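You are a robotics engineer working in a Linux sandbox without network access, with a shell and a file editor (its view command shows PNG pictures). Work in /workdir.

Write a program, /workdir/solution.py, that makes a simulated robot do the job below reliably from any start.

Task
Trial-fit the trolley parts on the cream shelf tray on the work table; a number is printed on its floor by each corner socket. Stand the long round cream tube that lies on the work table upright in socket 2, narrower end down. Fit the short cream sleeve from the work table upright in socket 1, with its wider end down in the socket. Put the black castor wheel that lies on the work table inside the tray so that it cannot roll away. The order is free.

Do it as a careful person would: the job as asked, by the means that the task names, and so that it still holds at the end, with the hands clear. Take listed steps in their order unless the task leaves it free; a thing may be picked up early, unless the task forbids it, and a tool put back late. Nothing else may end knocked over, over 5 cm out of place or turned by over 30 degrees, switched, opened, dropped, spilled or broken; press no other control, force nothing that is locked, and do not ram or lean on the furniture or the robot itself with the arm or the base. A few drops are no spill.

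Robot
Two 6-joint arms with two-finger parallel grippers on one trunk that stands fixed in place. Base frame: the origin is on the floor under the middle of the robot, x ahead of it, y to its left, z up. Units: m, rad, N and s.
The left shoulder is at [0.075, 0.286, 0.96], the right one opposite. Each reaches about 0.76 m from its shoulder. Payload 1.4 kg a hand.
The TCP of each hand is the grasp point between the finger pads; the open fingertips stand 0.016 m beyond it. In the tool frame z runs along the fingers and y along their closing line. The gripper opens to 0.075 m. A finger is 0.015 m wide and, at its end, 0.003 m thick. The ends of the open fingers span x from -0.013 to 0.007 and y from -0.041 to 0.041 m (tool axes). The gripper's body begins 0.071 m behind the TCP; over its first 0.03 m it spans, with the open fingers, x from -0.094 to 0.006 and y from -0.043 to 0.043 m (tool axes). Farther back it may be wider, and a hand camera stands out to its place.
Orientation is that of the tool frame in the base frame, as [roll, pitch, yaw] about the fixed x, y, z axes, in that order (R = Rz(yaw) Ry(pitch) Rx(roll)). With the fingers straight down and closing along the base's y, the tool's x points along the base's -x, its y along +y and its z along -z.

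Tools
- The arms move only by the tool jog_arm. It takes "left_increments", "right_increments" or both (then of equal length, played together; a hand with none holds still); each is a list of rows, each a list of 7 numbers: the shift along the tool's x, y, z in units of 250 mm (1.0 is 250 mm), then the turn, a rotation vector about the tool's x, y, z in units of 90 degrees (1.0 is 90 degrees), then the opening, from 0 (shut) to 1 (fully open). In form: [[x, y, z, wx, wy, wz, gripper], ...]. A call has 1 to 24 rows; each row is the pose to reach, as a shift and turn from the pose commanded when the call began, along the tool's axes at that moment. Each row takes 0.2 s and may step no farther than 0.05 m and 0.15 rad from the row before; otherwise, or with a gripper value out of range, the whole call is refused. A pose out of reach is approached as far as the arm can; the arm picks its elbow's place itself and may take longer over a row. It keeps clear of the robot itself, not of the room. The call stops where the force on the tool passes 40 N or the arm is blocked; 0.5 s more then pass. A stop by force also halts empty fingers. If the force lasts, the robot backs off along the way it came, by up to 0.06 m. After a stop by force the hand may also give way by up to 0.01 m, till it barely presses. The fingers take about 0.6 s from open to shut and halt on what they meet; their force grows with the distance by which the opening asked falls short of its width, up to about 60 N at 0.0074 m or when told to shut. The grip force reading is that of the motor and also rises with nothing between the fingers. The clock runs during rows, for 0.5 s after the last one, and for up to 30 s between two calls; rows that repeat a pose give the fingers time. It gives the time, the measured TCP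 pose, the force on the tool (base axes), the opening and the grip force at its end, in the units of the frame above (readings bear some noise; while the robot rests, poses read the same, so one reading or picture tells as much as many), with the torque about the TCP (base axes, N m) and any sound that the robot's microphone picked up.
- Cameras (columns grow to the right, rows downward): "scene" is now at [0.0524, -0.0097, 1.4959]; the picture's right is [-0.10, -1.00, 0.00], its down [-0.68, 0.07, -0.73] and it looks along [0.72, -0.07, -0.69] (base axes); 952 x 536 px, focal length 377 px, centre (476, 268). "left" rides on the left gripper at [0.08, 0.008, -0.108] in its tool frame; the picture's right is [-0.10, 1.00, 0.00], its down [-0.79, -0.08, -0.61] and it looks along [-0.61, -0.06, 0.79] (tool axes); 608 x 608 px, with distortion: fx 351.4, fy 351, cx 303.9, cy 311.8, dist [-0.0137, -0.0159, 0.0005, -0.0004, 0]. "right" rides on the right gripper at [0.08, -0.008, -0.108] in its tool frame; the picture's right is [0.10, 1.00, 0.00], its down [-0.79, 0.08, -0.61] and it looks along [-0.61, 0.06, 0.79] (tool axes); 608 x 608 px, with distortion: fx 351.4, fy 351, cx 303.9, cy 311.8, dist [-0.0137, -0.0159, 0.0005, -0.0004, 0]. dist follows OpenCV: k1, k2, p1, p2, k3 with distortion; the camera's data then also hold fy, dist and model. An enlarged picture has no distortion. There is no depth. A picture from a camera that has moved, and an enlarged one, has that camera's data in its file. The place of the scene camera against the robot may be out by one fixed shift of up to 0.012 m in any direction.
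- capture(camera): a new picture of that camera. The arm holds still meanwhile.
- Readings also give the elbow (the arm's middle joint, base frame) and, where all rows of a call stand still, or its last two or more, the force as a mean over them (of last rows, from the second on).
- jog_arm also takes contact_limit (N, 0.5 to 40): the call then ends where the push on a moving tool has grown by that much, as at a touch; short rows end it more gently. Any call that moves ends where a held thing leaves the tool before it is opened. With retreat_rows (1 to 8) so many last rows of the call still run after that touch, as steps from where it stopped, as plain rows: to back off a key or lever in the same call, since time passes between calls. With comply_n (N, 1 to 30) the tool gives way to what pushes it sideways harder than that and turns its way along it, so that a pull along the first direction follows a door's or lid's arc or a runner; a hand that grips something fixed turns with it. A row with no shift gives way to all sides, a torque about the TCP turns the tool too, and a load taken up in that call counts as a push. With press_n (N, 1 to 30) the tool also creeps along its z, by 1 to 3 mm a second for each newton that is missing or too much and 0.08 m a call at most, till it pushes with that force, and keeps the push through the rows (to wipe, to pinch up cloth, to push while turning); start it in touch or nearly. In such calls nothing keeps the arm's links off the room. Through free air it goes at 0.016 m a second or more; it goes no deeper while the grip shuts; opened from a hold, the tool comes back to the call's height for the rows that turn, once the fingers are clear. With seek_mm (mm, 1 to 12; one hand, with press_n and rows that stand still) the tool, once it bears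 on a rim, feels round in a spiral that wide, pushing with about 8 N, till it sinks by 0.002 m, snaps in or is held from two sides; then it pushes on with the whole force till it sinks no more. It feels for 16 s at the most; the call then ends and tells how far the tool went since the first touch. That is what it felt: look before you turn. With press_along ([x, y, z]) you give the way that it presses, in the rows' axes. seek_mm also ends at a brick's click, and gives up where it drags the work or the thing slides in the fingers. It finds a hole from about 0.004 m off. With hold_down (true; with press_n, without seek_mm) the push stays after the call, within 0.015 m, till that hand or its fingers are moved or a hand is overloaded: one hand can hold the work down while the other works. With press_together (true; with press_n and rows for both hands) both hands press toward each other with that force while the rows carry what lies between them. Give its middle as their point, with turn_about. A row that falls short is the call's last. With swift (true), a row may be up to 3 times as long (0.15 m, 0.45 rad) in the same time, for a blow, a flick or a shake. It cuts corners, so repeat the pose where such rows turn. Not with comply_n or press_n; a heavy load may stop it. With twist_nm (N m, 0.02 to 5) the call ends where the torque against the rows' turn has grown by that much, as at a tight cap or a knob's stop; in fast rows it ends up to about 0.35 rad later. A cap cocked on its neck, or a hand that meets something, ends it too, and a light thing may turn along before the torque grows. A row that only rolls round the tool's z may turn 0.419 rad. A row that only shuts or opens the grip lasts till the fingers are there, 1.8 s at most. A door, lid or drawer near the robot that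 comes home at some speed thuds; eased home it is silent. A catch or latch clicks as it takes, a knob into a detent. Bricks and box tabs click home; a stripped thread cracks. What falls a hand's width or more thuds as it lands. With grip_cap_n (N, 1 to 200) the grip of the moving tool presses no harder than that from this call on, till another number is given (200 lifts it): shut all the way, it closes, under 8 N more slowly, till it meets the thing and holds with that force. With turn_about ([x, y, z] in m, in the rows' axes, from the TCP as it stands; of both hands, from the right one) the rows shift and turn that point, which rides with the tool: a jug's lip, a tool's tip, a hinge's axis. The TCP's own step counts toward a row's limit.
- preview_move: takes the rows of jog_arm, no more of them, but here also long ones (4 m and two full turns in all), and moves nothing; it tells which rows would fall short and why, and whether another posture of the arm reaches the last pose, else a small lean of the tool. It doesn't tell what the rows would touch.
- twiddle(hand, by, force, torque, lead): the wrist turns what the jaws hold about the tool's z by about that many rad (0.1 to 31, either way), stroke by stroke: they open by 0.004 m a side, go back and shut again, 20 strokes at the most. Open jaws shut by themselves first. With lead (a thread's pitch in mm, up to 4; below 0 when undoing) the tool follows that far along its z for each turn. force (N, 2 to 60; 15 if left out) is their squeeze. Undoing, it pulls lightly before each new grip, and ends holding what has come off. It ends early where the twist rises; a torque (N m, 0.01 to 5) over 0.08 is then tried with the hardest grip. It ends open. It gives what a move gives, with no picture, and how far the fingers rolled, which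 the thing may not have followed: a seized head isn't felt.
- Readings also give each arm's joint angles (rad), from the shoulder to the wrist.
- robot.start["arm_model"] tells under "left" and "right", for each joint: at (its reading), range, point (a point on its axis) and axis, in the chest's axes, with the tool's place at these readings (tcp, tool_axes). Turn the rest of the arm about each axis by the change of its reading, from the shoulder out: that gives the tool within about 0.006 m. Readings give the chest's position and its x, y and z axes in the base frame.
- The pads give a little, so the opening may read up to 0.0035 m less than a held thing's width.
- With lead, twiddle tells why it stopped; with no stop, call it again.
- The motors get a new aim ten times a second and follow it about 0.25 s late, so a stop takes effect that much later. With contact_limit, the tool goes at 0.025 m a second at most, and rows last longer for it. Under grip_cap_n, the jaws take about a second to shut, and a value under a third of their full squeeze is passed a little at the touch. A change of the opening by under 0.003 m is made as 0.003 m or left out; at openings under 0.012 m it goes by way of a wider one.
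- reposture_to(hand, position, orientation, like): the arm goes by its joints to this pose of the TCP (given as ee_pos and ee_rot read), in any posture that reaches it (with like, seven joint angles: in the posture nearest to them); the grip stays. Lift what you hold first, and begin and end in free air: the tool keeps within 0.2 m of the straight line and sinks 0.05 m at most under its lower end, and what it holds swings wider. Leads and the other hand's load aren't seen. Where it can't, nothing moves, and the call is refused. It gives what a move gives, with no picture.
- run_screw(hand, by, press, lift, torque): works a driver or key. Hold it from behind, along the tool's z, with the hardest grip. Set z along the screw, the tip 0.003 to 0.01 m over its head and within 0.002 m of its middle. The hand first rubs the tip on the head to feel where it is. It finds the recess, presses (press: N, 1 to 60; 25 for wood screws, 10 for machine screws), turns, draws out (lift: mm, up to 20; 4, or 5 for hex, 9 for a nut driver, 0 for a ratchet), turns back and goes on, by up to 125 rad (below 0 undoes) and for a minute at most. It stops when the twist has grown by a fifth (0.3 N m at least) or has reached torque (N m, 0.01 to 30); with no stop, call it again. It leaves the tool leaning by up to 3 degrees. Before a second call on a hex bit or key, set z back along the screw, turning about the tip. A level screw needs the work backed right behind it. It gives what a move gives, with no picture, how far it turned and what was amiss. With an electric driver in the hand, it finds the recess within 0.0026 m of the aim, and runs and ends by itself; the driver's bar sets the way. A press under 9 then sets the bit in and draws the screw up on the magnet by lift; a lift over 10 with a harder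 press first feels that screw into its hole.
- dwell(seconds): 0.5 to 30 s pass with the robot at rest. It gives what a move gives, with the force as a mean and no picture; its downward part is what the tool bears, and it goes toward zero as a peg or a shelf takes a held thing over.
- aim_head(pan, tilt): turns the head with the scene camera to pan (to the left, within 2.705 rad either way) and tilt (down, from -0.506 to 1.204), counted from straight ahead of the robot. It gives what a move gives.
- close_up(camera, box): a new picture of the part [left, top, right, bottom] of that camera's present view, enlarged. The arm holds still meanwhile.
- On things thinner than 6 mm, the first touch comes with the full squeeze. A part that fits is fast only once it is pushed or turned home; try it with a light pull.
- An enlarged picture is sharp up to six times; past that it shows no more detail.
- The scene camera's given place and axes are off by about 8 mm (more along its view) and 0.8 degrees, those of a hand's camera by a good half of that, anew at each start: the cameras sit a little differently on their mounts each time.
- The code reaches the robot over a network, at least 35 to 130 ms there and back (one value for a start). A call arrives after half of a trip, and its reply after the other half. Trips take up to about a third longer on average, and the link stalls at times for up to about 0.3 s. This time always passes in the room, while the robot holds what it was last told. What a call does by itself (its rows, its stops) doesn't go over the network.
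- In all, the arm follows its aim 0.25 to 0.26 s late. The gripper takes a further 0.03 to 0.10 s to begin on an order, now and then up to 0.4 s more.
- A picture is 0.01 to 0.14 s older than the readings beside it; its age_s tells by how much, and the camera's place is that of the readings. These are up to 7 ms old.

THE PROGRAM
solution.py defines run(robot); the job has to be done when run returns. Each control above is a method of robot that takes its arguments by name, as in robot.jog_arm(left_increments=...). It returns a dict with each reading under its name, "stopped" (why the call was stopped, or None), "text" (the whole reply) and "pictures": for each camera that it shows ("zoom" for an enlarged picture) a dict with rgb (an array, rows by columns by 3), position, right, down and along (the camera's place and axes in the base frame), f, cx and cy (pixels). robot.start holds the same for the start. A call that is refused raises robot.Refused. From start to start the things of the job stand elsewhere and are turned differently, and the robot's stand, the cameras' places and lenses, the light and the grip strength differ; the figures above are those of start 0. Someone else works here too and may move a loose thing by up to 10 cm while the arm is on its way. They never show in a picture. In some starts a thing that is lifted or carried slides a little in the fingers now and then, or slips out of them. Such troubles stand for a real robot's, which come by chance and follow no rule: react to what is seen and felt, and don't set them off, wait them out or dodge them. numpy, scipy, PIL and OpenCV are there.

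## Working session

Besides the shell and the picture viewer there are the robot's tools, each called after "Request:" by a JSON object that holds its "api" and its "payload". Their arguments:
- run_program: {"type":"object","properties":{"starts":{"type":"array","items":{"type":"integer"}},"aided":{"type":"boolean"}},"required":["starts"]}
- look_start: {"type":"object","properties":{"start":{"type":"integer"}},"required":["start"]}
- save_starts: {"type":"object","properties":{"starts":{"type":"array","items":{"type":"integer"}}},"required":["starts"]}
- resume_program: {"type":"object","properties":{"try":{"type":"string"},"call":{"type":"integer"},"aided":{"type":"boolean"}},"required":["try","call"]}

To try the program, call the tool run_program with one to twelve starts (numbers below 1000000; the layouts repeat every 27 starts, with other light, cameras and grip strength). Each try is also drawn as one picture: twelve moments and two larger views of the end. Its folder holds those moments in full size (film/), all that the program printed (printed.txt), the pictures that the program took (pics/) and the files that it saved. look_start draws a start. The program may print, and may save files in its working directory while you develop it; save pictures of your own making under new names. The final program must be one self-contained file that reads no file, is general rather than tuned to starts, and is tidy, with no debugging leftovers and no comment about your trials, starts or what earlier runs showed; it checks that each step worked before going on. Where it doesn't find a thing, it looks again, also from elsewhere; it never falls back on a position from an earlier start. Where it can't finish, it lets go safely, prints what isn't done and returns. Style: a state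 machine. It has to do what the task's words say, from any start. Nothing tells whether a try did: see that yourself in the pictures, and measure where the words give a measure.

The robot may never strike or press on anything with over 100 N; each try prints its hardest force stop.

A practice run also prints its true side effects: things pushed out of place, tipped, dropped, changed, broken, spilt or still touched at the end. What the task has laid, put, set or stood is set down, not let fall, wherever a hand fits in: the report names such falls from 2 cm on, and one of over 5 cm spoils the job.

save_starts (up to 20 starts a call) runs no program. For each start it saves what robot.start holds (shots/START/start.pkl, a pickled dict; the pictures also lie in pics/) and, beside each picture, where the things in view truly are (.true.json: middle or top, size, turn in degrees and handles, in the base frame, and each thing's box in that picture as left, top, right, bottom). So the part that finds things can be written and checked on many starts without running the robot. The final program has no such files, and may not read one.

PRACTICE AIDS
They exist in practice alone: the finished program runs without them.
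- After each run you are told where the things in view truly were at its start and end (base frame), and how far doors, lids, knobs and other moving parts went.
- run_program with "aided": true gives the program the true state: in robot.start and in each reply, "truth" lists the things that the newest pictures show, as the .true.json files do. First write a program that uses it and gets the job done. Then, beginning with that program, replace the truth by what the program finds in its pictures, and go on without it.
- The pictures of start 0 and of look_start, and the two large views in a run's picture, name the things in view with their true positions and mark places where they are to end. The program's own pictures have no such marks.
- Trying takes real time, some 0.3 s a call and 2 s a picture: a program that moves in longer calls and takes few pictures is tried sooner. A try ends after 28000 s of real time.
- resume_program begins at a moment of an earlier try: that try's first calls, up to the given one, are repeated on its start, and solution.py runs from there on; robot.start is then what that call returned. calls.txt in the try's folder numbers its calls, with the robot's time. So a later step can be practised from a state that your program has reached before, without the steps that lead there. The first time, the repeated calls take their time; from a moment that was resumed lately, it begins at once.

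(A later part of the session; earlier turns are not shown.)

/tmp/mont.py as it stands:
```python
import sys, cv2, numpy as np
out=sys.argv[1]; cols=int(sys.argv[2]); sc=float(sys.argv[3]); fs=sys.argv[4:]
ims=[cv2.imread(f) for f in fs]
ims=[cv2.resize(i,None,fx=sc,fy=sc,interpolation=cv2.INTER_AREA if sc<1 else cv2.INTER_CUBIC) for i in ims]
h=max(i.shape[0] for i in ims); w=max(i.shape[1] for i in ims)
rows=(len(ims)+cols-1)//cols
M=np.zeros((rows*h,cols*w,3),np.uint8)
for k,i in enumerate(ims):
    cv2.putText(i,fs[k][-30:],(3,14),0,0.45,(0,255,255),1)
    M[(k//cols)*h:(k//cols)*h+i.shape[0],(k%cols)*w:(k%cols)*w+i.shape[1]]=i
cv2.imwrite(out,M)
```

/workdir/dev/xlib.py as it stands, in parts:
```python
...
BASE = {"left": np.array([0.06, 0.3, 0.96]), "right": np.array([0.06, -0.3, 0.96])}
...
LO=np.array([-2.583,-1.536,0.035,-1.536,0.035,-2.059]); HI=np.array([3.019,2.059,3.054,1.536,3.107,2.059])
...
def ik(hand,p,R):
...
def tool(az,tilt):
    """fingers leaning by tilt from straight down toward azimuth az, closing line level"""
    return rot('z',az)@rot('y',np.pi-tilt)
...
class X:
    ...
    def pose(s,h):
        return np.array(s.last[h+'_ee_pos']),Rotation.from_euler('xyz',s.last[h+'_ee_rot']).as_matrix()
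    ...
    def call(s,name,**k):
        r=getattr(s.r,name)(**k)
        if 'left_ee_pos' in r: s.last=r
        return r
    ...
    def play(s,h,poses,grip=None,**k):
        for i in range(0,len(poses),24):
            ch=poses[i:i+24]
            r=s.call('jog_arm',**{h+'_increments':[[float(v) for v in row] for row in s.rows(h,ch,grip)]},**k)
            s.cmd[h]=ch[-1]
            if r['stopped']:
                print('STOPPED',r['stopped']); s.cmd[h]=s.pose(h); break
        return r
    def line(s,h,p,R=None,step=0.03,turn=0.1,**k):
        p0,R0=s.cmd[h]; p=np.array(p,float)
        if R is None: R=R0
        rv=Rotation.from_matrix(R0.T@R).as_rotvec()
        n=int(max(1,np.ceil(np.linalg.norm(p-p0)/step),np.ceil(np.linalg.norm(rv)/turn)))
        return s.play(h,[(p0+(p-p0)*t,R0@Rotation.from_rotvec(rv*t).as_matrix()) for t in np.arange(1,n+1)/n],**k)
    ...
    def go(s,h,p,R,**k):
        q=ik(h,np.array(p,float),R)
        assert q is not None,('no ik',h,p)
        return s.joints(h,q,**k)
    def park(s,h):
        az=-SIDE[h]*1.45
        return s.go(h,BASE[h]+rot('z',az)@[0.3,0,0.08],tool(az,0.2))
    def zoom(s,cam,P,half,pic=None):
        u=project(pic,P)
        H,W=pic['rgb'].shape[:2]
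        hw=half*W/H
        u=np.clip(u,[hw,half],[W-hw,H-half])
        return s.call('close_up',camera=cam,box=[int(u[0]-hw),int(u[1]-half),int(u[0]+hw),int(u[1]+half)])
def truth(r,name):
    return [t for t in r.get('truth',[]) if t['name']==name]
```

View /tmp/m1.png

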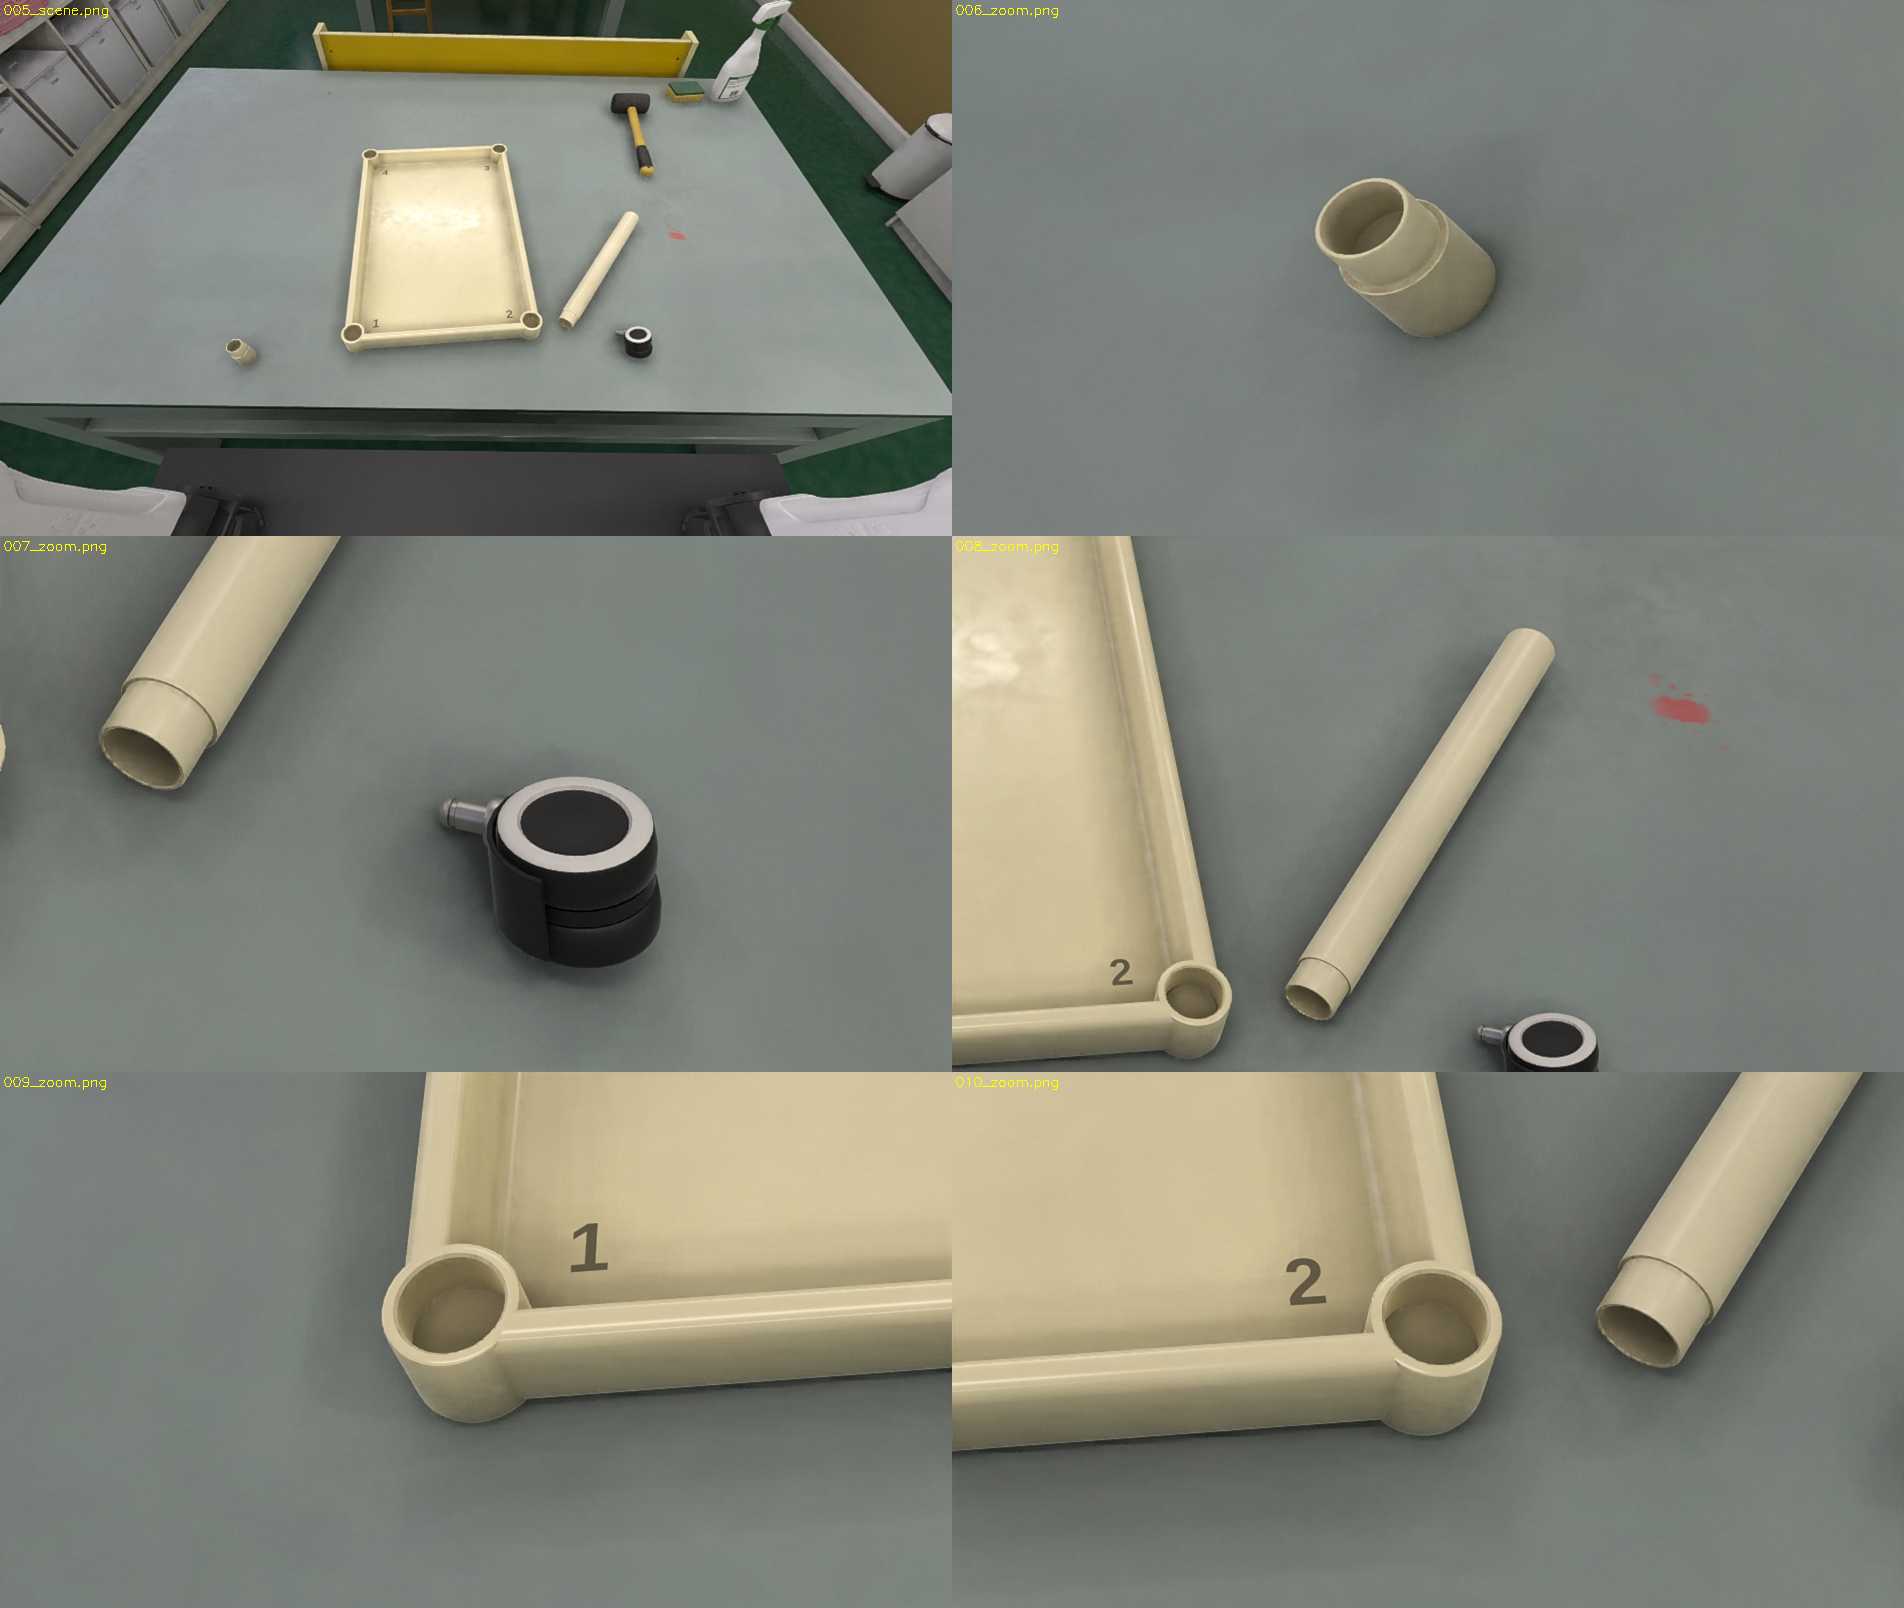

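View /tmp/m2.png

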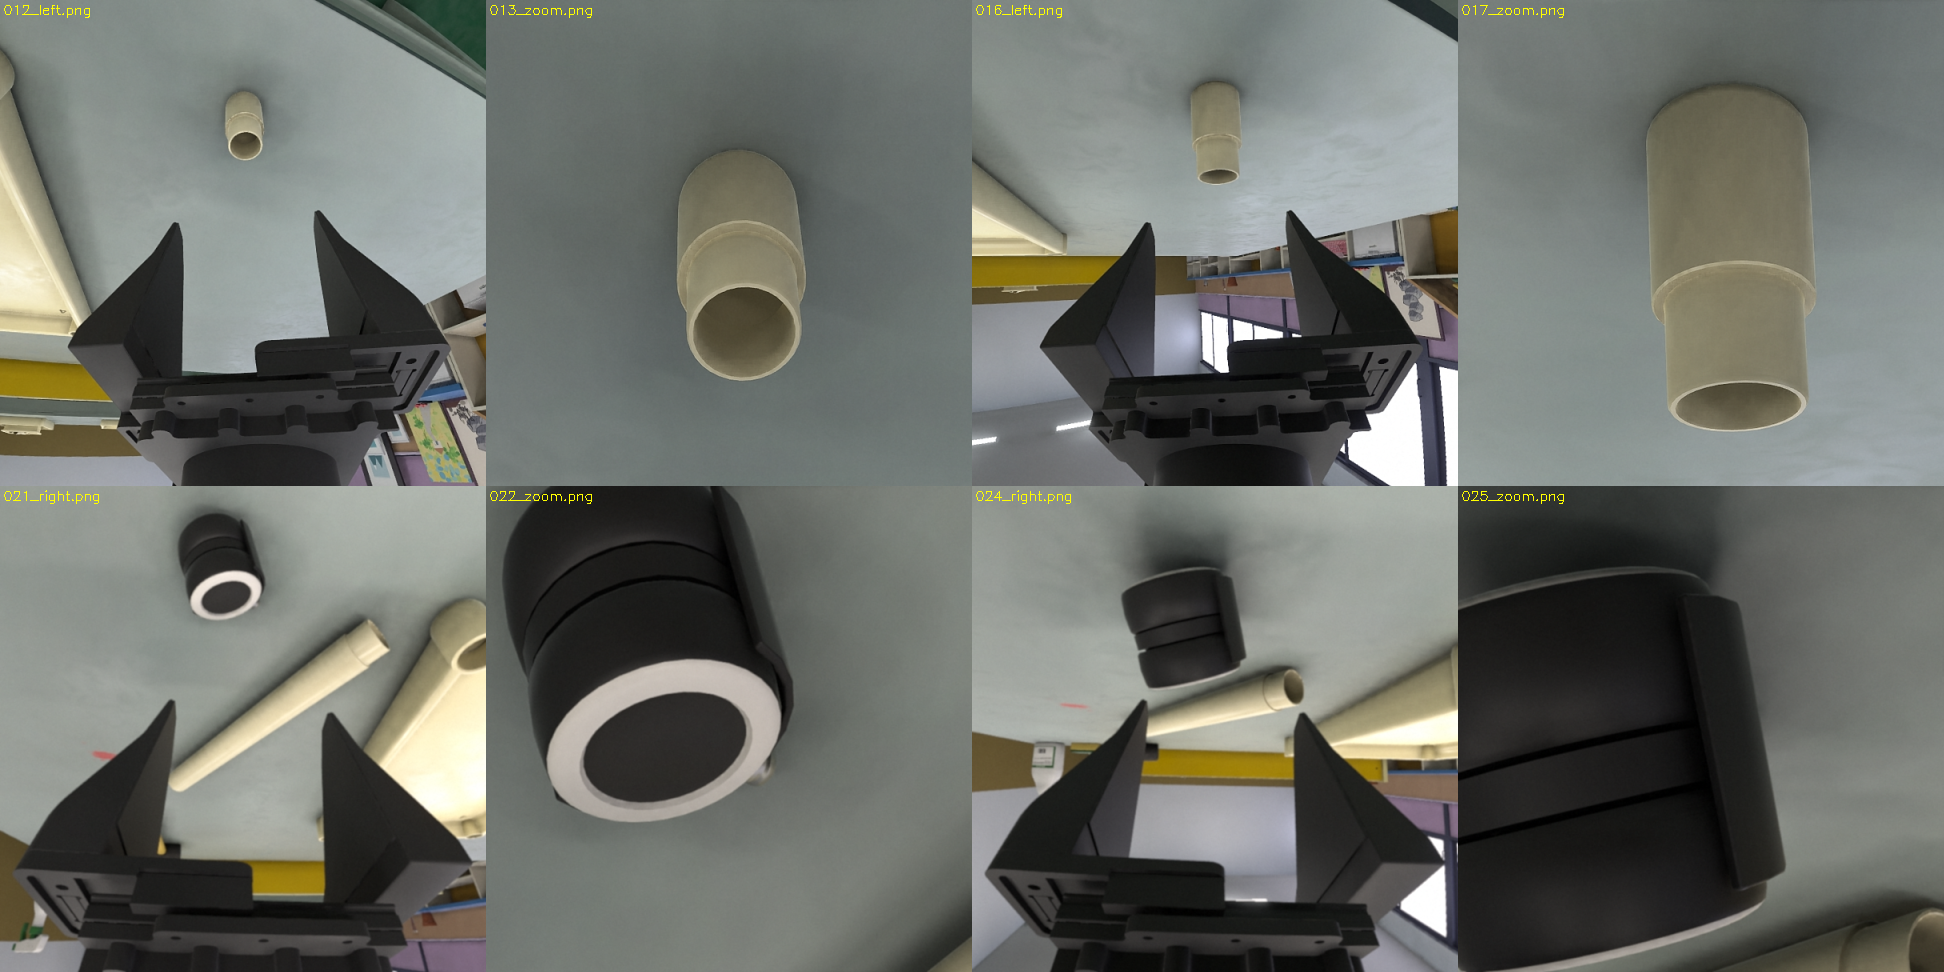

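```bash
cd /workdir/dev && cat > layouts.py <<'E'
import json,numpy as np
def layout(s):
    T={}
    for c in ['scene','left','right']:
        for t in json.load(open(f'/workdir/shots/{s}/pics/000_{c}.true.json'))['things']: T.setdefault(t['name'],t)
    tr=T['shelf tray']; c=np.array(tr.get('top',tr.get('centre')))[:2]; a=np.radians(tr['yaw'])
    R=np.array([[np.cos(a),-np.sin(a)],[np.sin(a),np.cos(a)]])
    S=[c+R@v for v in [(-.165,-.25),(.165,-.25),(.165,.25),(-.165,.25)]]
    p=T['trolley post']; a=np.radians(p['yaw']+90)
    sl=np.array(T['short sleeve']['centre']) if 'short sleeve' in T else np.array([.63,.24,.787])
    return dict(S=S,tray=(c,tr['yaw']),post=np.array(p['centre']),axis=np.array([np.cos(a),np.sin(a),0]),sleeve=sl,castor=np.array(T['castor wheel']['pivot']))
E
cat > feas.py <<'E'
from xlib import *
from layouts import *
def margin(h,p,R):
    q=ik(h,p,R)
    if q is None: return -1
    m=np.minimum(q-LO,HI-q); m[2]=min(q[2]-0.24-0.25,HI[2]-q[2])
    return m.min()
for s in range(27):
    L=layout(s); S=L['S']
    d=lambda h,p:np.hypot(*(p[:2]-BASE[h][:2]))
    tip=L['post']-0.17*L['axis']
    out=[]
    for h in ['right','left']:
      best=(-1,)
      for g in [0.13,0.15,0.17]:
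        for lean in np.radians([-20,-10,0,10,20,30]):
          az=np.arctan2(L['axis'][1],L['axis'][0])
          m1=margin(h,tip+g*L['axis'],tool(az,lean))
          if m1<0: continue
          drop=0.08*np.cos(lean)+0.108*np.sin(lean)
          if 0.785+g-drop-0.02<0.805: continue
          for ps in np.radians(np.arange(-120,121,10)):
            P=np.array([*S[1],0.785+g])
            m2=min(margin(h,P,tool(ps,np.pi/2+lean)),margin(h,P+[0,0,.05],tool(ps,np.pi/2+lean)),margin(h,P-.05*tool(ps,np.pi/2+lean)[:,2],tool(ps,np.pi/2+lean)))
            if min(m1,m2)>best[0]: best=(round(min(m1,m2),2),g,round(np.degrees(lean)),round(np.degrees(ps)))
      out.append(tuple(float(b) for b in best))
    print(s,'s1 L%.2f R%.2f | s2 L%.2f R%.2f | slv L%.2f R%.2f | post L%.2f R%.2f'%tuple(d(h,p) for p in [S[0],S[1],L['sleeve'],L['post']] for h in BASE),out[0], out[1] if out[1][0]>0 else '')
E
python3 feas.py
```

```text
0 s1 L0.45 R0.58 | s2 L0.65 R0.42 | slv L0.57 R0.79 | post L0.89 R0.60 (-1.0,) 
1 s1 L0.32 R0.61 | s2 L0.53 R0.39 | slv L0.30 R0.77 | post L0.75 R0.49 (0.11, 0.15, 0.0, 70.0) 
2 s1 L0.64 R0.45 | s2 L0.91 R0.76 | slv L0.37 R0.68 | post L0.78 R0.40 (0.25, 0.15, 10.0, 10.0) 
3 s1 L0.46 R0.64 | s2 L0.64 R0.45 | slv L0.27 R0.56 | post L0.85 R0.46 (0.31, 0.17, 0.0, 60.0) 
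4 s1 L0.38 R0.61 | s2 L0.65 R0.52 | slv L0.28 R0.63 | post L0.79 R0.49 (0.31, 0.15, 0.0, -20.0) 
5 s1 L0.36 R0.70 | s2 L0.45 R0.42 | slv L0.47 R0.82 | post L0.82 R0.54 (-1.0,) 
6 s1 L0.45 R0.70 | s2 L0.61 R0.51 | slv L0.62 R0.93 | post L0.86 R0.59 (-1.0,) 
7 s1 L0.87 R0.76 | s2 L0.75 R0.88 | slv L0.39 R0.68 | post L0.86 R0.43 (-1.0,) 
8 s1 L0.62 R0.46 | s2 L0.90 R0.77 | slv L0.34 R0.64 | post L0.78 R0.40 (0.04, 0.15, 10.0, 10.0) 
9 s1 L0.74 R0.96 | s2 L0.41 R0.71 | slv L0.32 R0.58 | post L0.78 R0.40 (0.66, 0.15, 0.0, 50.0) 
10 s1 L0.71 R0.87 | s2 L0.38 R0.66 | slv L0.33 R0.71 | post L0.86 R0.43 (0.64, 0.15, 0.0, 90.0) 
11 s1 L0.52 R0.80 | s2 L0.47 R0.48 | slv L0.36 R0.79 | post L0.83 R0.50 (0.23, 0.13, 0.0, -10.0) 
12 s1 L0.51 R0.45 | s2 L0.81 R0.73 | slv L0.22 R0.71 | post L0.69 R0.39 (0.62, 0.13, 0.0, 20.0) 
13 s1 L0.86 R0.77 | s2 L0.75 R0.90 | slv L0.40 R0.76 | post L0.71 R0.34 (-1.0,) 
14 s1 L0.47 R0.76 | s2 L0.55 R0.52 | slv L0.57 R0.92 | post L0.79 R0.54 (-1.0,) 
15 s1 L0.40 R0.74 | s2 L0.45 R0.45 | slv L0.43 R0.82 | post L0.79 R0.54 (-1.0,) 
16 s1 L0.77 R0.76 | s2 L0.75 R0.97 | slv L0.49 R0.89 | post L0.61 R0.41 (-1.0,) 
17 s1 L0.72 R0.83 | s2 L0.39 R0.60 | slv L0.28 R0.54 | post L0.96 R0.48 (0.49, 0.13, 0.0, 10.0) 
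18 s1 L0.84 R0.71 | s2 L0.76 R0.87 | slv L0.40 R0.73 | post L0.78 R0.40 (-1.0,) 
19 s1 L0.84 R0.74 | s2 L0.74 R0.88 | slv L0.41 R0.74 | post L0.71 R0.34 (-1.0,) 
20 s1 L0.34 R0.58 | s2 L0.58 R0.40 | slv L0.38 R0.77 | post L0.82 R0.54 (-1.0,) 
21 s1 L0.70 R0.84 | s2 L0.38 R0.60 | slv L0.25 R0.59 | post L0.86 R0.43 (0.57, 0.17, 0.0, 90.0) 
22 s1 L0.38 R0.61 | s2 L0.57 R0.41 | slv L0.53 R0.79 | post L0.82 R0.54 (-1.0,) 
23 s1 L0.33 R0.57 | s2 L0.58 R0.41 | slv L0.57 R0.79 | post L0.86 R0.59 (-1.0,) 
24 s1 L0.75 R1.00 | s2 L0.65 R1.09 | slv L0.24 R0.82 | post L0.67 R0.66 (-1.0,) 
25 s1 L0.38 R0.68 | s2 L0.50 R0.41 | slv L0.59 R0.88 | post L0.82 R0.54 (-1.0,) 
26 s1 L0.79 R0.69 | s2 L0.74 R0.89 | slv L0.21 R0.72 | post L0.69 R0.39 (-1.0,) 
```

```bash
cd /workdir/dev
cat >> xlib.py <<'E'
def settle(x,h,p,R,n=4,tol=0.001,verbose=True,**k):
    for i in range(n):
        pm,Rm=x.pose(h); e=p-pm; er=Rotation.from_matrix(R@Rm.T)
        if verbose: print('  err',np.round(e*1000,1),np.round(er.as_rotvec(degrees=True),2),'F',x.last[h+'_contact_force'])
        if np.linalg.norm(e)<tol: break
        x.line(h,x.cmd[h][0]+e,er.as_matrix()@x.cmd[h][1],**k)
def axis_of(t):
    a=np.radians(t['yaw']+90); return np.array([np.cos(a),np.sin(a),0])
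E
cat > x2.py <<'E'
def run(robot):
    x=X(robot); h='right'
    x.park('left'); x.park('right')
    x.call('aim_head',pan=0.0,tilt=0.95)
    r=x.call('capture',camera='scene'); S=np.array(truth(r,'shelf tray socket number 1')[0]['top'])
    t=truth(r,'trolley post')[0]
    for up in [0.12,0.06,0.03]:
        a=axis_of(t); G=np.array(t['centre'])-0.11*a; R=tool(np.arctan2(a[1],a[0]),np.radians(-20))
        x.go(h,G+[0,0,up],R); settle(x,h,G+[0,0,up],R,2)
        r=x.call('capture',camera=h); t=truth(r,'trolley post')[0]; print(t)
    x.line(h,x.cmd[h][0]-[0,0,0.027],step=0.01); settle(x,h,G+[0,0,0.003],R,2)
    x.call('capture',camera=h)
    r=x.play(h,[x.cmd[h]],grip=0.0); print(r['text'])
    def show(tag):
        r=x.call('capture',camera=h); t=truth(r,'trolley post'); p,R=x.pose(h)
        if t: print(tag,t[0],'in tool',np.round(R.T@(t[0]['centre']-p)*1000,1),x.last[h+'_width'],x.last[h+'_gripper_force'],x.last[h+'_contact_force'])
    show('shut')
    x.line(h,x.cmd[h][0]+[0,0,0.05],step=0.015); show('lifted')
    x.line(h,x.cmd[h][0]+[0,0,0.1]); show('lifted')
    R=tool(0.5,np.radians(70)); P=np.array([S[0],S[1],0.805+0.06])
    x.go(h,P+[0,0,0.06],R); settle(x,h,P+[0,0,0.06],R,3); show('upright')
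    x.line(h,x.cmd[h][0]-[0,0,0.03]); settle(x,h,P+[0,0,0.03],R,3); show('upright')
    x.line(h,x.cmd[h][0]-[0,0,0.015]); settle(x,h,P+[0,0,0.015],R,6,tol=0.0003); show('upright')
    x.call('close_up',camera=h,box=[154,0,454,300])
    x.call('capture',camera='scene')
    for ax in range(3):
        for sg in [1,-1]:
            out=[]
            for i in range(5):
                p0=x.pose(h)[0]
                x.line(h,x.cmd[h][0]+np.eye(3)[ax]*0.001*sg)
                out.append(np.round((x.pose(h)[0]-p0)*1000,1).tolist())
            print(ax,sg,out)
E
cat xlib.py x2.py > ../solution.py
```

```text
(no output)
```

Request:
{"api": "run_program", "payload": {"starts": [2], "aided": true}}

```text
start 2: the program ran to its end; ended at 64 s after 73 calls; force stops 0; side effects: none; picture: runs/004_start2/film.png
truly, at the start (base frame, m): trolley post middle [0.452, -0.371, 0.777], turned -124.0 degrees; shelf tray socket number 2 top [0.82, -0.206, 0.785], turned -6.0 degrees; castor middle [0.296, -0.385, 0.768], turned 140.0 degrees; shelf tray top [0.68, 0.059, 0.771], turned -6.0 degrees; short sleeve middle [0.427, 0.275, 0.787], turned -103.0 degrees; shelf tray socket number 1 top [0.492, -0.174, 0.785], turned -6.0 degrees; castor wheel middle [0.273, -0.402, 0.799], turned to 57.9 degrees (shut 0.0, open 360.0); castor swivel middle [0.274, -0.4, 0.784], turned to -8.3 degrees (shut 0.0, open 360.0); castor wheel middle [0.263, -0.409, 0.778], turned to 58.6 degrees (shut 0.0, open 360.0)
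truly, at the end (base frame, m): trolley post middle [0.442, -0.371, 0.778], turned -125.0 degrees; shelf tray socket number 2 top [0.82, -0.206, 0.785], turned -6.0 degrees; castor middle [0.296, -0.385, 0.768], turned 140.0 degrees; shelf tray top [0.68, 0.059, 0.771], turned -6.0 degrees; short sleeve middle [0.427, 0.275, 0.787], turned -103.0 degrees; shelf tray socket number 1 top [0.492, -0.174, 0.785], turned -6.0 degrees; shelf tray middle [0.68, 0.059, 0.783], turned -6.0 degrees; castor wheel middle [0.273, -0.402, 0.799], turned to 57.9 degrees (shut 0.0, open 360.0); castor swivel middle [0.274, -0.4, 0.784], turned to -8.3 degrees (shut 0.0, open 360.0); castor wheel middle [0.263, -0.409, 0.778], turned to 58.6 degrees (shut 0.0, open 360.0)
truly, parts that move: castor wheel turns from 0 (shut) to 360 (open) degrees: 57.9 at the start, 57.9 to 58.6 on the way, 58.6 at the end; castor swivel turns from 0 (shut) to 360 (open) degrees: -8.3 at the start, -8.3 to -8.3 on the way, -8.3 at the end
.7, 1.7]
lifted {'name': 'trolley post', 'centre': [0.446, -0.373, 0.813], 'size': [0.035, 0.035, 0.34], 'yaw': -132.0, 'tilt': 91, 'foot_top_z': [0.789, 0.837]} in tool [-105.3   -1.4  -36. ] 0.034 57.2 [-1.9, 0.7, -3.8]
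STOPPED stopped in row 4 (right hand): the held thing left the tool; the commanded pose is now the measured one
lifted {'name': 'trolley post', 'centre': [0.442, -0.371, 0.778], 'size': [0.035, 0.035, 0.34], 'yaw': -125.0, 'tilt': 90, 'foot_top_z': [0.758, 0.798]} in tool [-149.4   -1.4   89.9] 0.0 37.1 [0.2, -0.2, -2.5]
  err [-2.1  0.   3.2] [-0.16 -0.52  0.52] F [5.6, -0.3, -0.2]
  err [-1.9  0.8 -2. ] [ 0.21  0.33 -0.  ] F [4.0, 0.8, -2.7]
  err [1.6 0.9 1. ] [0.23 0.01 0.02] F [5.1, 1.6, -1.4]
upright {'name': 'trolley post', 'centre': [0.442, -0.371, 0.778], 'size': [0.035, 0.035, 0.34], 'yaw': -125.0, 'tilt': 90, 'foot_top_z': [0.758, 0.798]} in tool [ 185.  -149.   -79.2] 0.0 37.7 [1.0, -0.7, 0.2]
  err [-0.1 -0.5 -6.6] [-0.15  0.72 -0.44] F [-0.1, 0.8, 2.6]
  err [ 0.8  0.1 -0.7] [-0.01  0.08 -0.35] F [-1.3, -0.3, 2.2]
  err [0.7 0.2 0.6] [0.05 0.05 0.1 ] F [-0.7, -0.6, 2.3]
upright {'name': 'trolley post', 'centre': [0.442, -0.371, 0.778], 'size': [0.035, 0.035, 0.34], 'yaw': -125.0, 'tilt': 90, 'foot_top_z': [0.758, 0.798]} in tool [ 156.5 -149.2  -89.2] 0.0 37.7 [-0.7, -0.6, 2.3]
  err [ 1.1 -0.1  1.4] [ 0.13 -0.17  0.05] F [0.0, -1.0, 1.9]
  err [ 1.  -1.1  1.5] [ 0.13 -0.17  0.05] F [-1.0, -0.8, 1.6]
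  err [ 1.2 -0.4  1.6] [-0.07 -0.15  0.18] F [-0.2, 0.0, 1.1]
  err [0.9 0.4 1.5] [-0.07 -0.15  0.18] F [-2.8, -0.7, -0.6]
  err [-1.1 -0.3 -0.7] [-0.09  0.1  -0.23] F [-4.2, 0.9, -1.6]
  err [-1.  -0.5 -0.7] [-0.1   0.03 -0.23] F [-0.1, 1.1, 0.1]
upright {'name': 'trolley post', 'centre': [0.442, -0.371, 0.778], 'size': [0.035, 0.035, 0.34], 'yaw': -125.0, 'tilt': 90, 'foot_top_z': [0.758, 0.798]} in tool [ 143.8 -148.6  -95.3] 0.0 37.8 [4.7, 1.1, -1.9]
0 1 [[-0.1, -0.1, -0.3], [0.1, 0.0, -0.1], [0.0, -0.1, -0.7], [0.9, -0.2, 0.7], [2.3, 0.4, 1.0]]
0 -1 [[0.0, -0.3, -0.1], [-0.1, 0.4, 0.0], [0.0, -0.3, 0.0], [-0.2, 0.4, -0.1], [-0.2, -0.3, -0.3]]
1 1 [[-1.7, 0.4, -1.6], [-0.4, 0.8, 0.0], [0.0, 0.0, 0.0], [-0.1, 1.4, -0.4], [-0.7, 1.2, 0.1]]
1 -1 [[-0.1, -0.5, -0.1], [0.3, -0.8, 0.1], [0.0, -0.5, -0.5], [-0.5, -1.1, -0.6], [0.3, -1.1, 0.1]]
2 1 [[-0.1, 0.1, 0.2], [0.0, 0.1, -0.1], [0.1, -0.3, 1.3], [-0.3, 0.0, 2.0], [-0.1, 0.3, 0.4]]
2 -1 [[-0.4, 0.5, -0.3], [0.0, -0.1, 0.1], [0.5, -0.6, 0.4], [0.1, 0.3, 0.2], [0.1, -0.5, 0.3]]
```

```bash
cd /workdir/runs/004_start2; head -45 printed.txt | cut -c1-260; ls pics/*.png | tr '\n' ' '; cd pics;  python3 /tmp/mont.py /tmp/m2.png 4 0.75 $(ls 0*_right.png | sed -n '2,7p;10p') $(ls *zoom.png)
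```

```text
  err [-2.   2.  -3.8] [ 0.38  0.72 -0.36] F [1.2, -1.2, 1.4]
  err [0.4 0.4 0.9] [-0.02  0.02  0.02] F [-4.8, 0.0, 2.0]
{'name': 'trolley post', 'centre': [0.452, -0.371, 0.777], 'size': [0.035, 0.035, 0.34], 'yaw': -124.0, 'tilt': 90, 'foot_top_z': [0.757, 0.797]}
  err [-1.   0.1 -4.4] [0.16 0.38 0.04] F [-0.7, 0.4, 1.7]
  err [ 0.9 -0.1 -0.7] [0.09 0.29 0.04] F [0.0, -0.5, 1.8]
{'name': 'trolley post', 'centre': [0.452, -0.371, 0.777], 'size': [0.035, 0.035, 0.34], 'yaw': -124.0, 'tilt': 90, 'foot_top_z': [0.757, 0.797]}
  err [-2.5  1.  -3.7] [0.07 0.65 0.  ] F [-2.4, 0.0, 3.6]
  err [-0.5  0.3 -0.4] [ 0.03  0.19 -0.07] F [0.6, -0.6, 1.2]
{'name': 'trolley post', 'centre': [0.452, -0.371, 0.777], 'size': [0.035, 0.035, 0.34], 'yaw': -124.0, 'tilt': 90, 'foot_top_z': [0.757, 0.797]}
  err [-0.2  0.2 -1. ] [ 0.09  0.29 -0.07] F [-0.4, 0.0, 1.5]
  err [ 0.8 -0.1 -0.2] [0.01 0.07 0.02] F [-3.1, 0.5, 2.7]
t: 21.7
left_ee_pos: [0.0979, 0.5994, 1.0377]
left_ee_rot: [3.136, 0.193, -1.693]
left_contact_force: [2.0, 1.8, 0.5]
left_mean force: [0.73, 2.51, 0.99]
left_ft_torque: [-0.02, 0.01, 0.01]
left_width: 0.0752
left_gripper_force: 0.1
left_joint angles: [-1.442, 0.127, 0.0, 1.443, 1.377, 1.578, 0.007]
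left_elbow: [0.067, 0.3528, 1.2221]
right_ee_pos: [0.3579, -0.3099, 0.7796]
right_ee_rot: [-3.133, -0.358, 2.548]
right_contact_force: [-1.5, -0.7, 1.7]
right_mean force: [-2.21, -0.27, 2.05]
right_ft_torque: [-0.01, -0.03, 0.05]
right_width: 0.034
right_gripper_force: 56.5
right_joint angles: [-0.168, 0.805, 0.0, 1.66, 1.009, 1.433, 0.401]
right_elbow: [0.2669, -0.3351, 1.1429]
right joints allow a turn about the tool's z of: [1.571, -2.618]
chest position: [0.0001, 0.0, 0.9601]
chest axes: [[1.0, 0.0, 0.0], [0.0, 1.0, 0.0], [0.0, 0.0, 1.0]]
head pan, tilt: [-0.002, 0.948]
shut {'name': 'trolley post', 'centre': [0.45, -0.373, 0.777], 'size': [0.035, 0.035, 0.34], 'yaw': -124.0, 'tilt': 90, 'foot_top_z': [0.757, 0.797]} in tool [-105.5   -1.1  -36.7] 0.034 56.5 [-1.5, -0.7, 1.7]
lifted {'name': 'trolley post', 'centre': [0.446, -0.373, 0.813], 'size': [0.035, 0.035, 0.34], 'yaw': -132.0, 'tilt': 91, 'foot_top_z': [0.789, 0.837]} in tool [-105.3   -1.4  -36. ] 0.034 57.2 [-1.9, 0.7, -3.8]
STOPPED stopped in row 4 (right hand): the held thing left the tool; the commanded pose is now the measured one
lifted {'name': 'trolley post', 'centre': [0.442, -0.371, 0.778], 'size': [0.035, 0.035, 0.34], 'yaw': -125.0, 'tilt': 90, 'foot_top_z': [0.758, 0.798]} in tool [-149.4   -1.4   89.9] 0.0 37.1 [0.2, -0.2, -2.5]
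  err [-2.1  0.   3.2] [-0.16 -0.52  0.52] F [5.6, -0.3, -0.2]
  err [-1.9  0.8 -2. ] [ 0.21  0.33 -0.  ] F [4.0, 0.8, -2.7]
  err [1.6 0.9 1. ] [0.23 0.01 0.02] F [5.1, 1.6, -1.4]
upright {'name': 'trolley post', 'centre': [0.442, -0.371, 0.778], 'size': [0.035, 0.035, 0.34], 'yaw': -125.0, 'tilt': 90, 'foot_top_z': [0.758, 0.798]} in tool [ 185.  -149.   -79.2] 0.0 37.7 [1.0, -0.7, 0.2]
  err [-0.1 -0.5 -6.6] [-0.15  0.72 -0.44] F [-0.1, 0.8, 2.6]
  err [ 0.8  0.1 -0.7] [-0.01  0.08 -0.35] F [-1.3, -0.3, 2.2]
  err [0.7 0.2 0.6] [0.05 0.05 0.1 ] F [-0.7, -0.6, 2.3]
pics/000_left.png pics/000_right.png pics/000_scene.png pics/005_scene.png pics/009_right.png pics/014_right.png pics/017_right.png pics/021_right.png pics/023_right.png pics/025_right.png pics/027_right.png pics/033_right.png pics/038_right.png pics/047_right.png pics/048_zoom.png pics/049_scene.png 
```

View /tmp/m2.png

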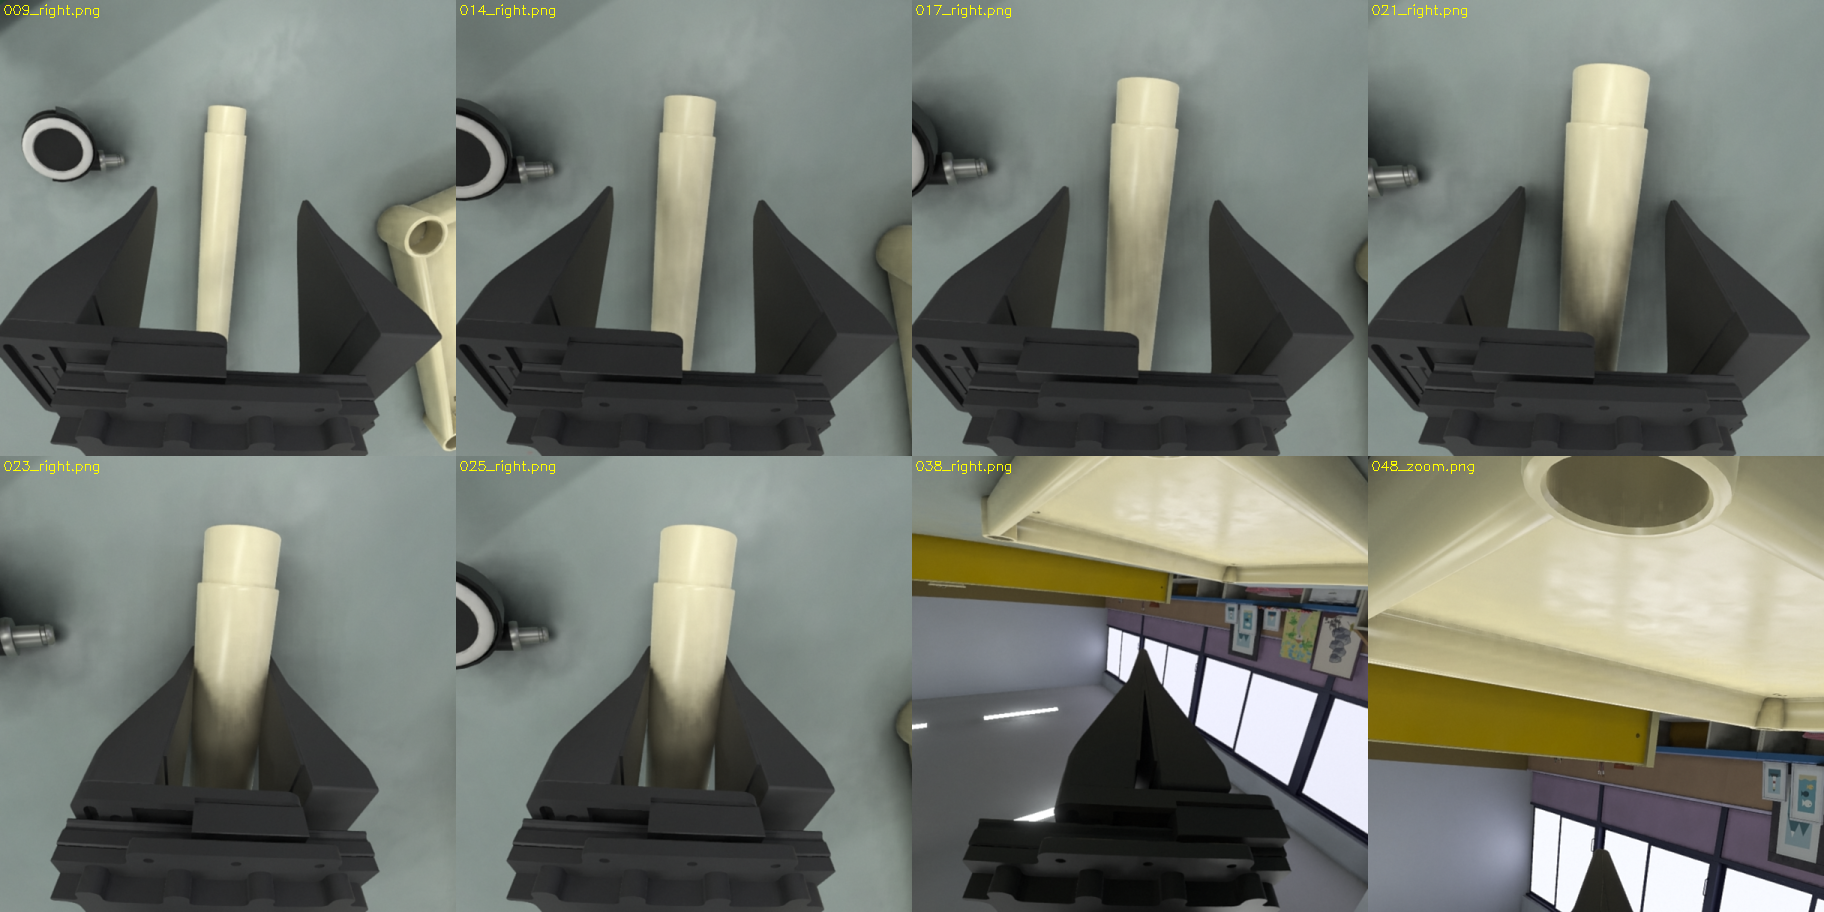

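```bash
cd /workdir/dev && cat > x3.py <<'E'
def run(robot):
    x=X(robot)
    x.park('left'); x.park('right')
    x.call('aim_head',pan=0.0,tilt=0.95)
    r=x.call('capture',camera='scene'); S=np.array(truth(r,'shelf tray socket number 1')[0]['top'])
    def show(tag,name):
        r=x.call('capture',camera=h); t=truth(r,name); p,R=x.pose(h)
        if t: print(tag,t[0]['centre'],t[0]['yaw'],t[0]['tilt'],'in tool',np.round(R.T@(t[0]['centre']-p)*1000,1),x.last[h+'_width'],x.last[h+'_gripper_force'],x.last[h+'_contact_force'])
    h='right'; N='trolley post'
    for attempt in range(3):
        t=truth(x.call('capture',camera='scene'),N)[0]
        for up in [0.08,0.04]:
            a=axis_of(t); G=np.array(t['centre'])-0.115*a; R=tool(np.arctan2(a[1],a[0]),np.radians(-24))
            x.grip[h]=1.0
            x.go(h,G+[0,0,up],R); settle(x,h,G+[0,0,up],R,1,verbose=False)
            r=x.call('capture',camera=h); t=truth(r,N)[0]
        x.line(h,x.cmd[h][0]-[0,0,0.037],step=0.01); settle(x,h,G+[0,0,0.002],R,2,verbose=False)
        r=x.play(h,[x.cmd[h]],grip=0.0)
        show('shut',N)
        x.line(h,x.cmd[h][0]+[0,0,0.04],step=0.015); x.call('dwell',seconds=3); show('lifted',N)
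        x.line(h,x.cmd[h][0]+[0,0,0.06],step=0.015); show('lifted',N)
        if x.last[h+'_width']<0.01: continue
        R=tool(0.5,np.radians(66)); P=np.array([S[0],S[1],0.805+0.055]); back=-np.array([np.cos(.5),np.sin(.5),0])
        x.go(h,P+[0,0,0.05]+0.06*back,R); settle(x,h,P+[0,0,0.05]+0.06*back,R,1,verbose=False); show('upright',N)
        if x.last[h+'_width']>0.01: break
    for up,b in [(0.03,0.05),(0.02,0.02),(0.012,0)]:
        Q=P+[0,0,up]+b*back
        x.line(h,x.cmd[h][0]+Q-x.pose(h)[0],step=0.01); settle(x,h,Q,R,2,verbose=False); show('upright',N)
    x.call('close_up',camera=h,box=[154,0,454,300])
    pic=x.call('capture',camera='scene')['pictures']['scene']; x.zoom('scene',S+[0,0,0.03],45,pic)
    x.line(h,x.cmd[h][0]+[0,0,0.06]); x.go(h,np.array([0.4,-0.5,0.92]),tool(-0.5,1.15))
    h='left'; N='short sleeve'
    for attempt in range(3):
        t=truth(x.call('capture',camera='scene'),N)[0]
        for up in [0.08,0.04]:
            G=np.array(t['centre'])+[0,0,0.008]; d=G-BASE[h]; R=tool(np.arctan2(d[1],d[0]),np.radians(45))
            x.grip[h]=1.0
            x.go(h,G-up*R[:,2]+[0,0,0.01],R); settle(x,h,G-up*R[:,2]+[0,0,0.01],R,1,verbose=False)
            r=x.call('capture',camera=h); t=truth(r,N)[0]
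        x.line(h,x.cmd[h][0]+G-x.pose(h)[0],step=0.01); settle(x,h,G,R,2,verbose=False); show('around',N)
        r=x.play(h,[x.cmd[h]],grip=0.0)
        show('shut',N)
        x.line(h,x.cmd[h][0]+[0,0,0.1],step=0.015); show('lifted',N)
        if x.last[h+'_width']<0.01: continue
        d=S-BASE[h]; az=np.arctan2(d[1],d[0]); R=tool(az,np.radians(45)); P=np.array([S[0],S[1],0.805+0.035]); back=-np.array([np.cos(az),np.sin(az),0])
        x.go(h,P+[0,0,0.05]+0.03*back,R); settle(x,h,P+[0,0,0.05]+0.03*back,R,1,verbose=False); show('upright',N)
        if x.last[h+'_width']>0.01: break
    for up,b in [(0.03,0.0),(0.015,0)]:
        Q=P+[0,0,up]+b*back
        x.line(h,x.cmd[h][0]+Q-x.pose(h)[0],step=0.01); settle(x,h,Q,R,2,verbose=False); show('upright',N)
    x.call('close_up',camera=h,box=[154,50,454,350])
    pic=x.call('capture',camera='scene')['pictures']['scene']; x.zoom('scene',S+[0,0,0.03],45,pic)
E
cat xlib.py x3.py > ../solution.py
```

```text
(no output)
```

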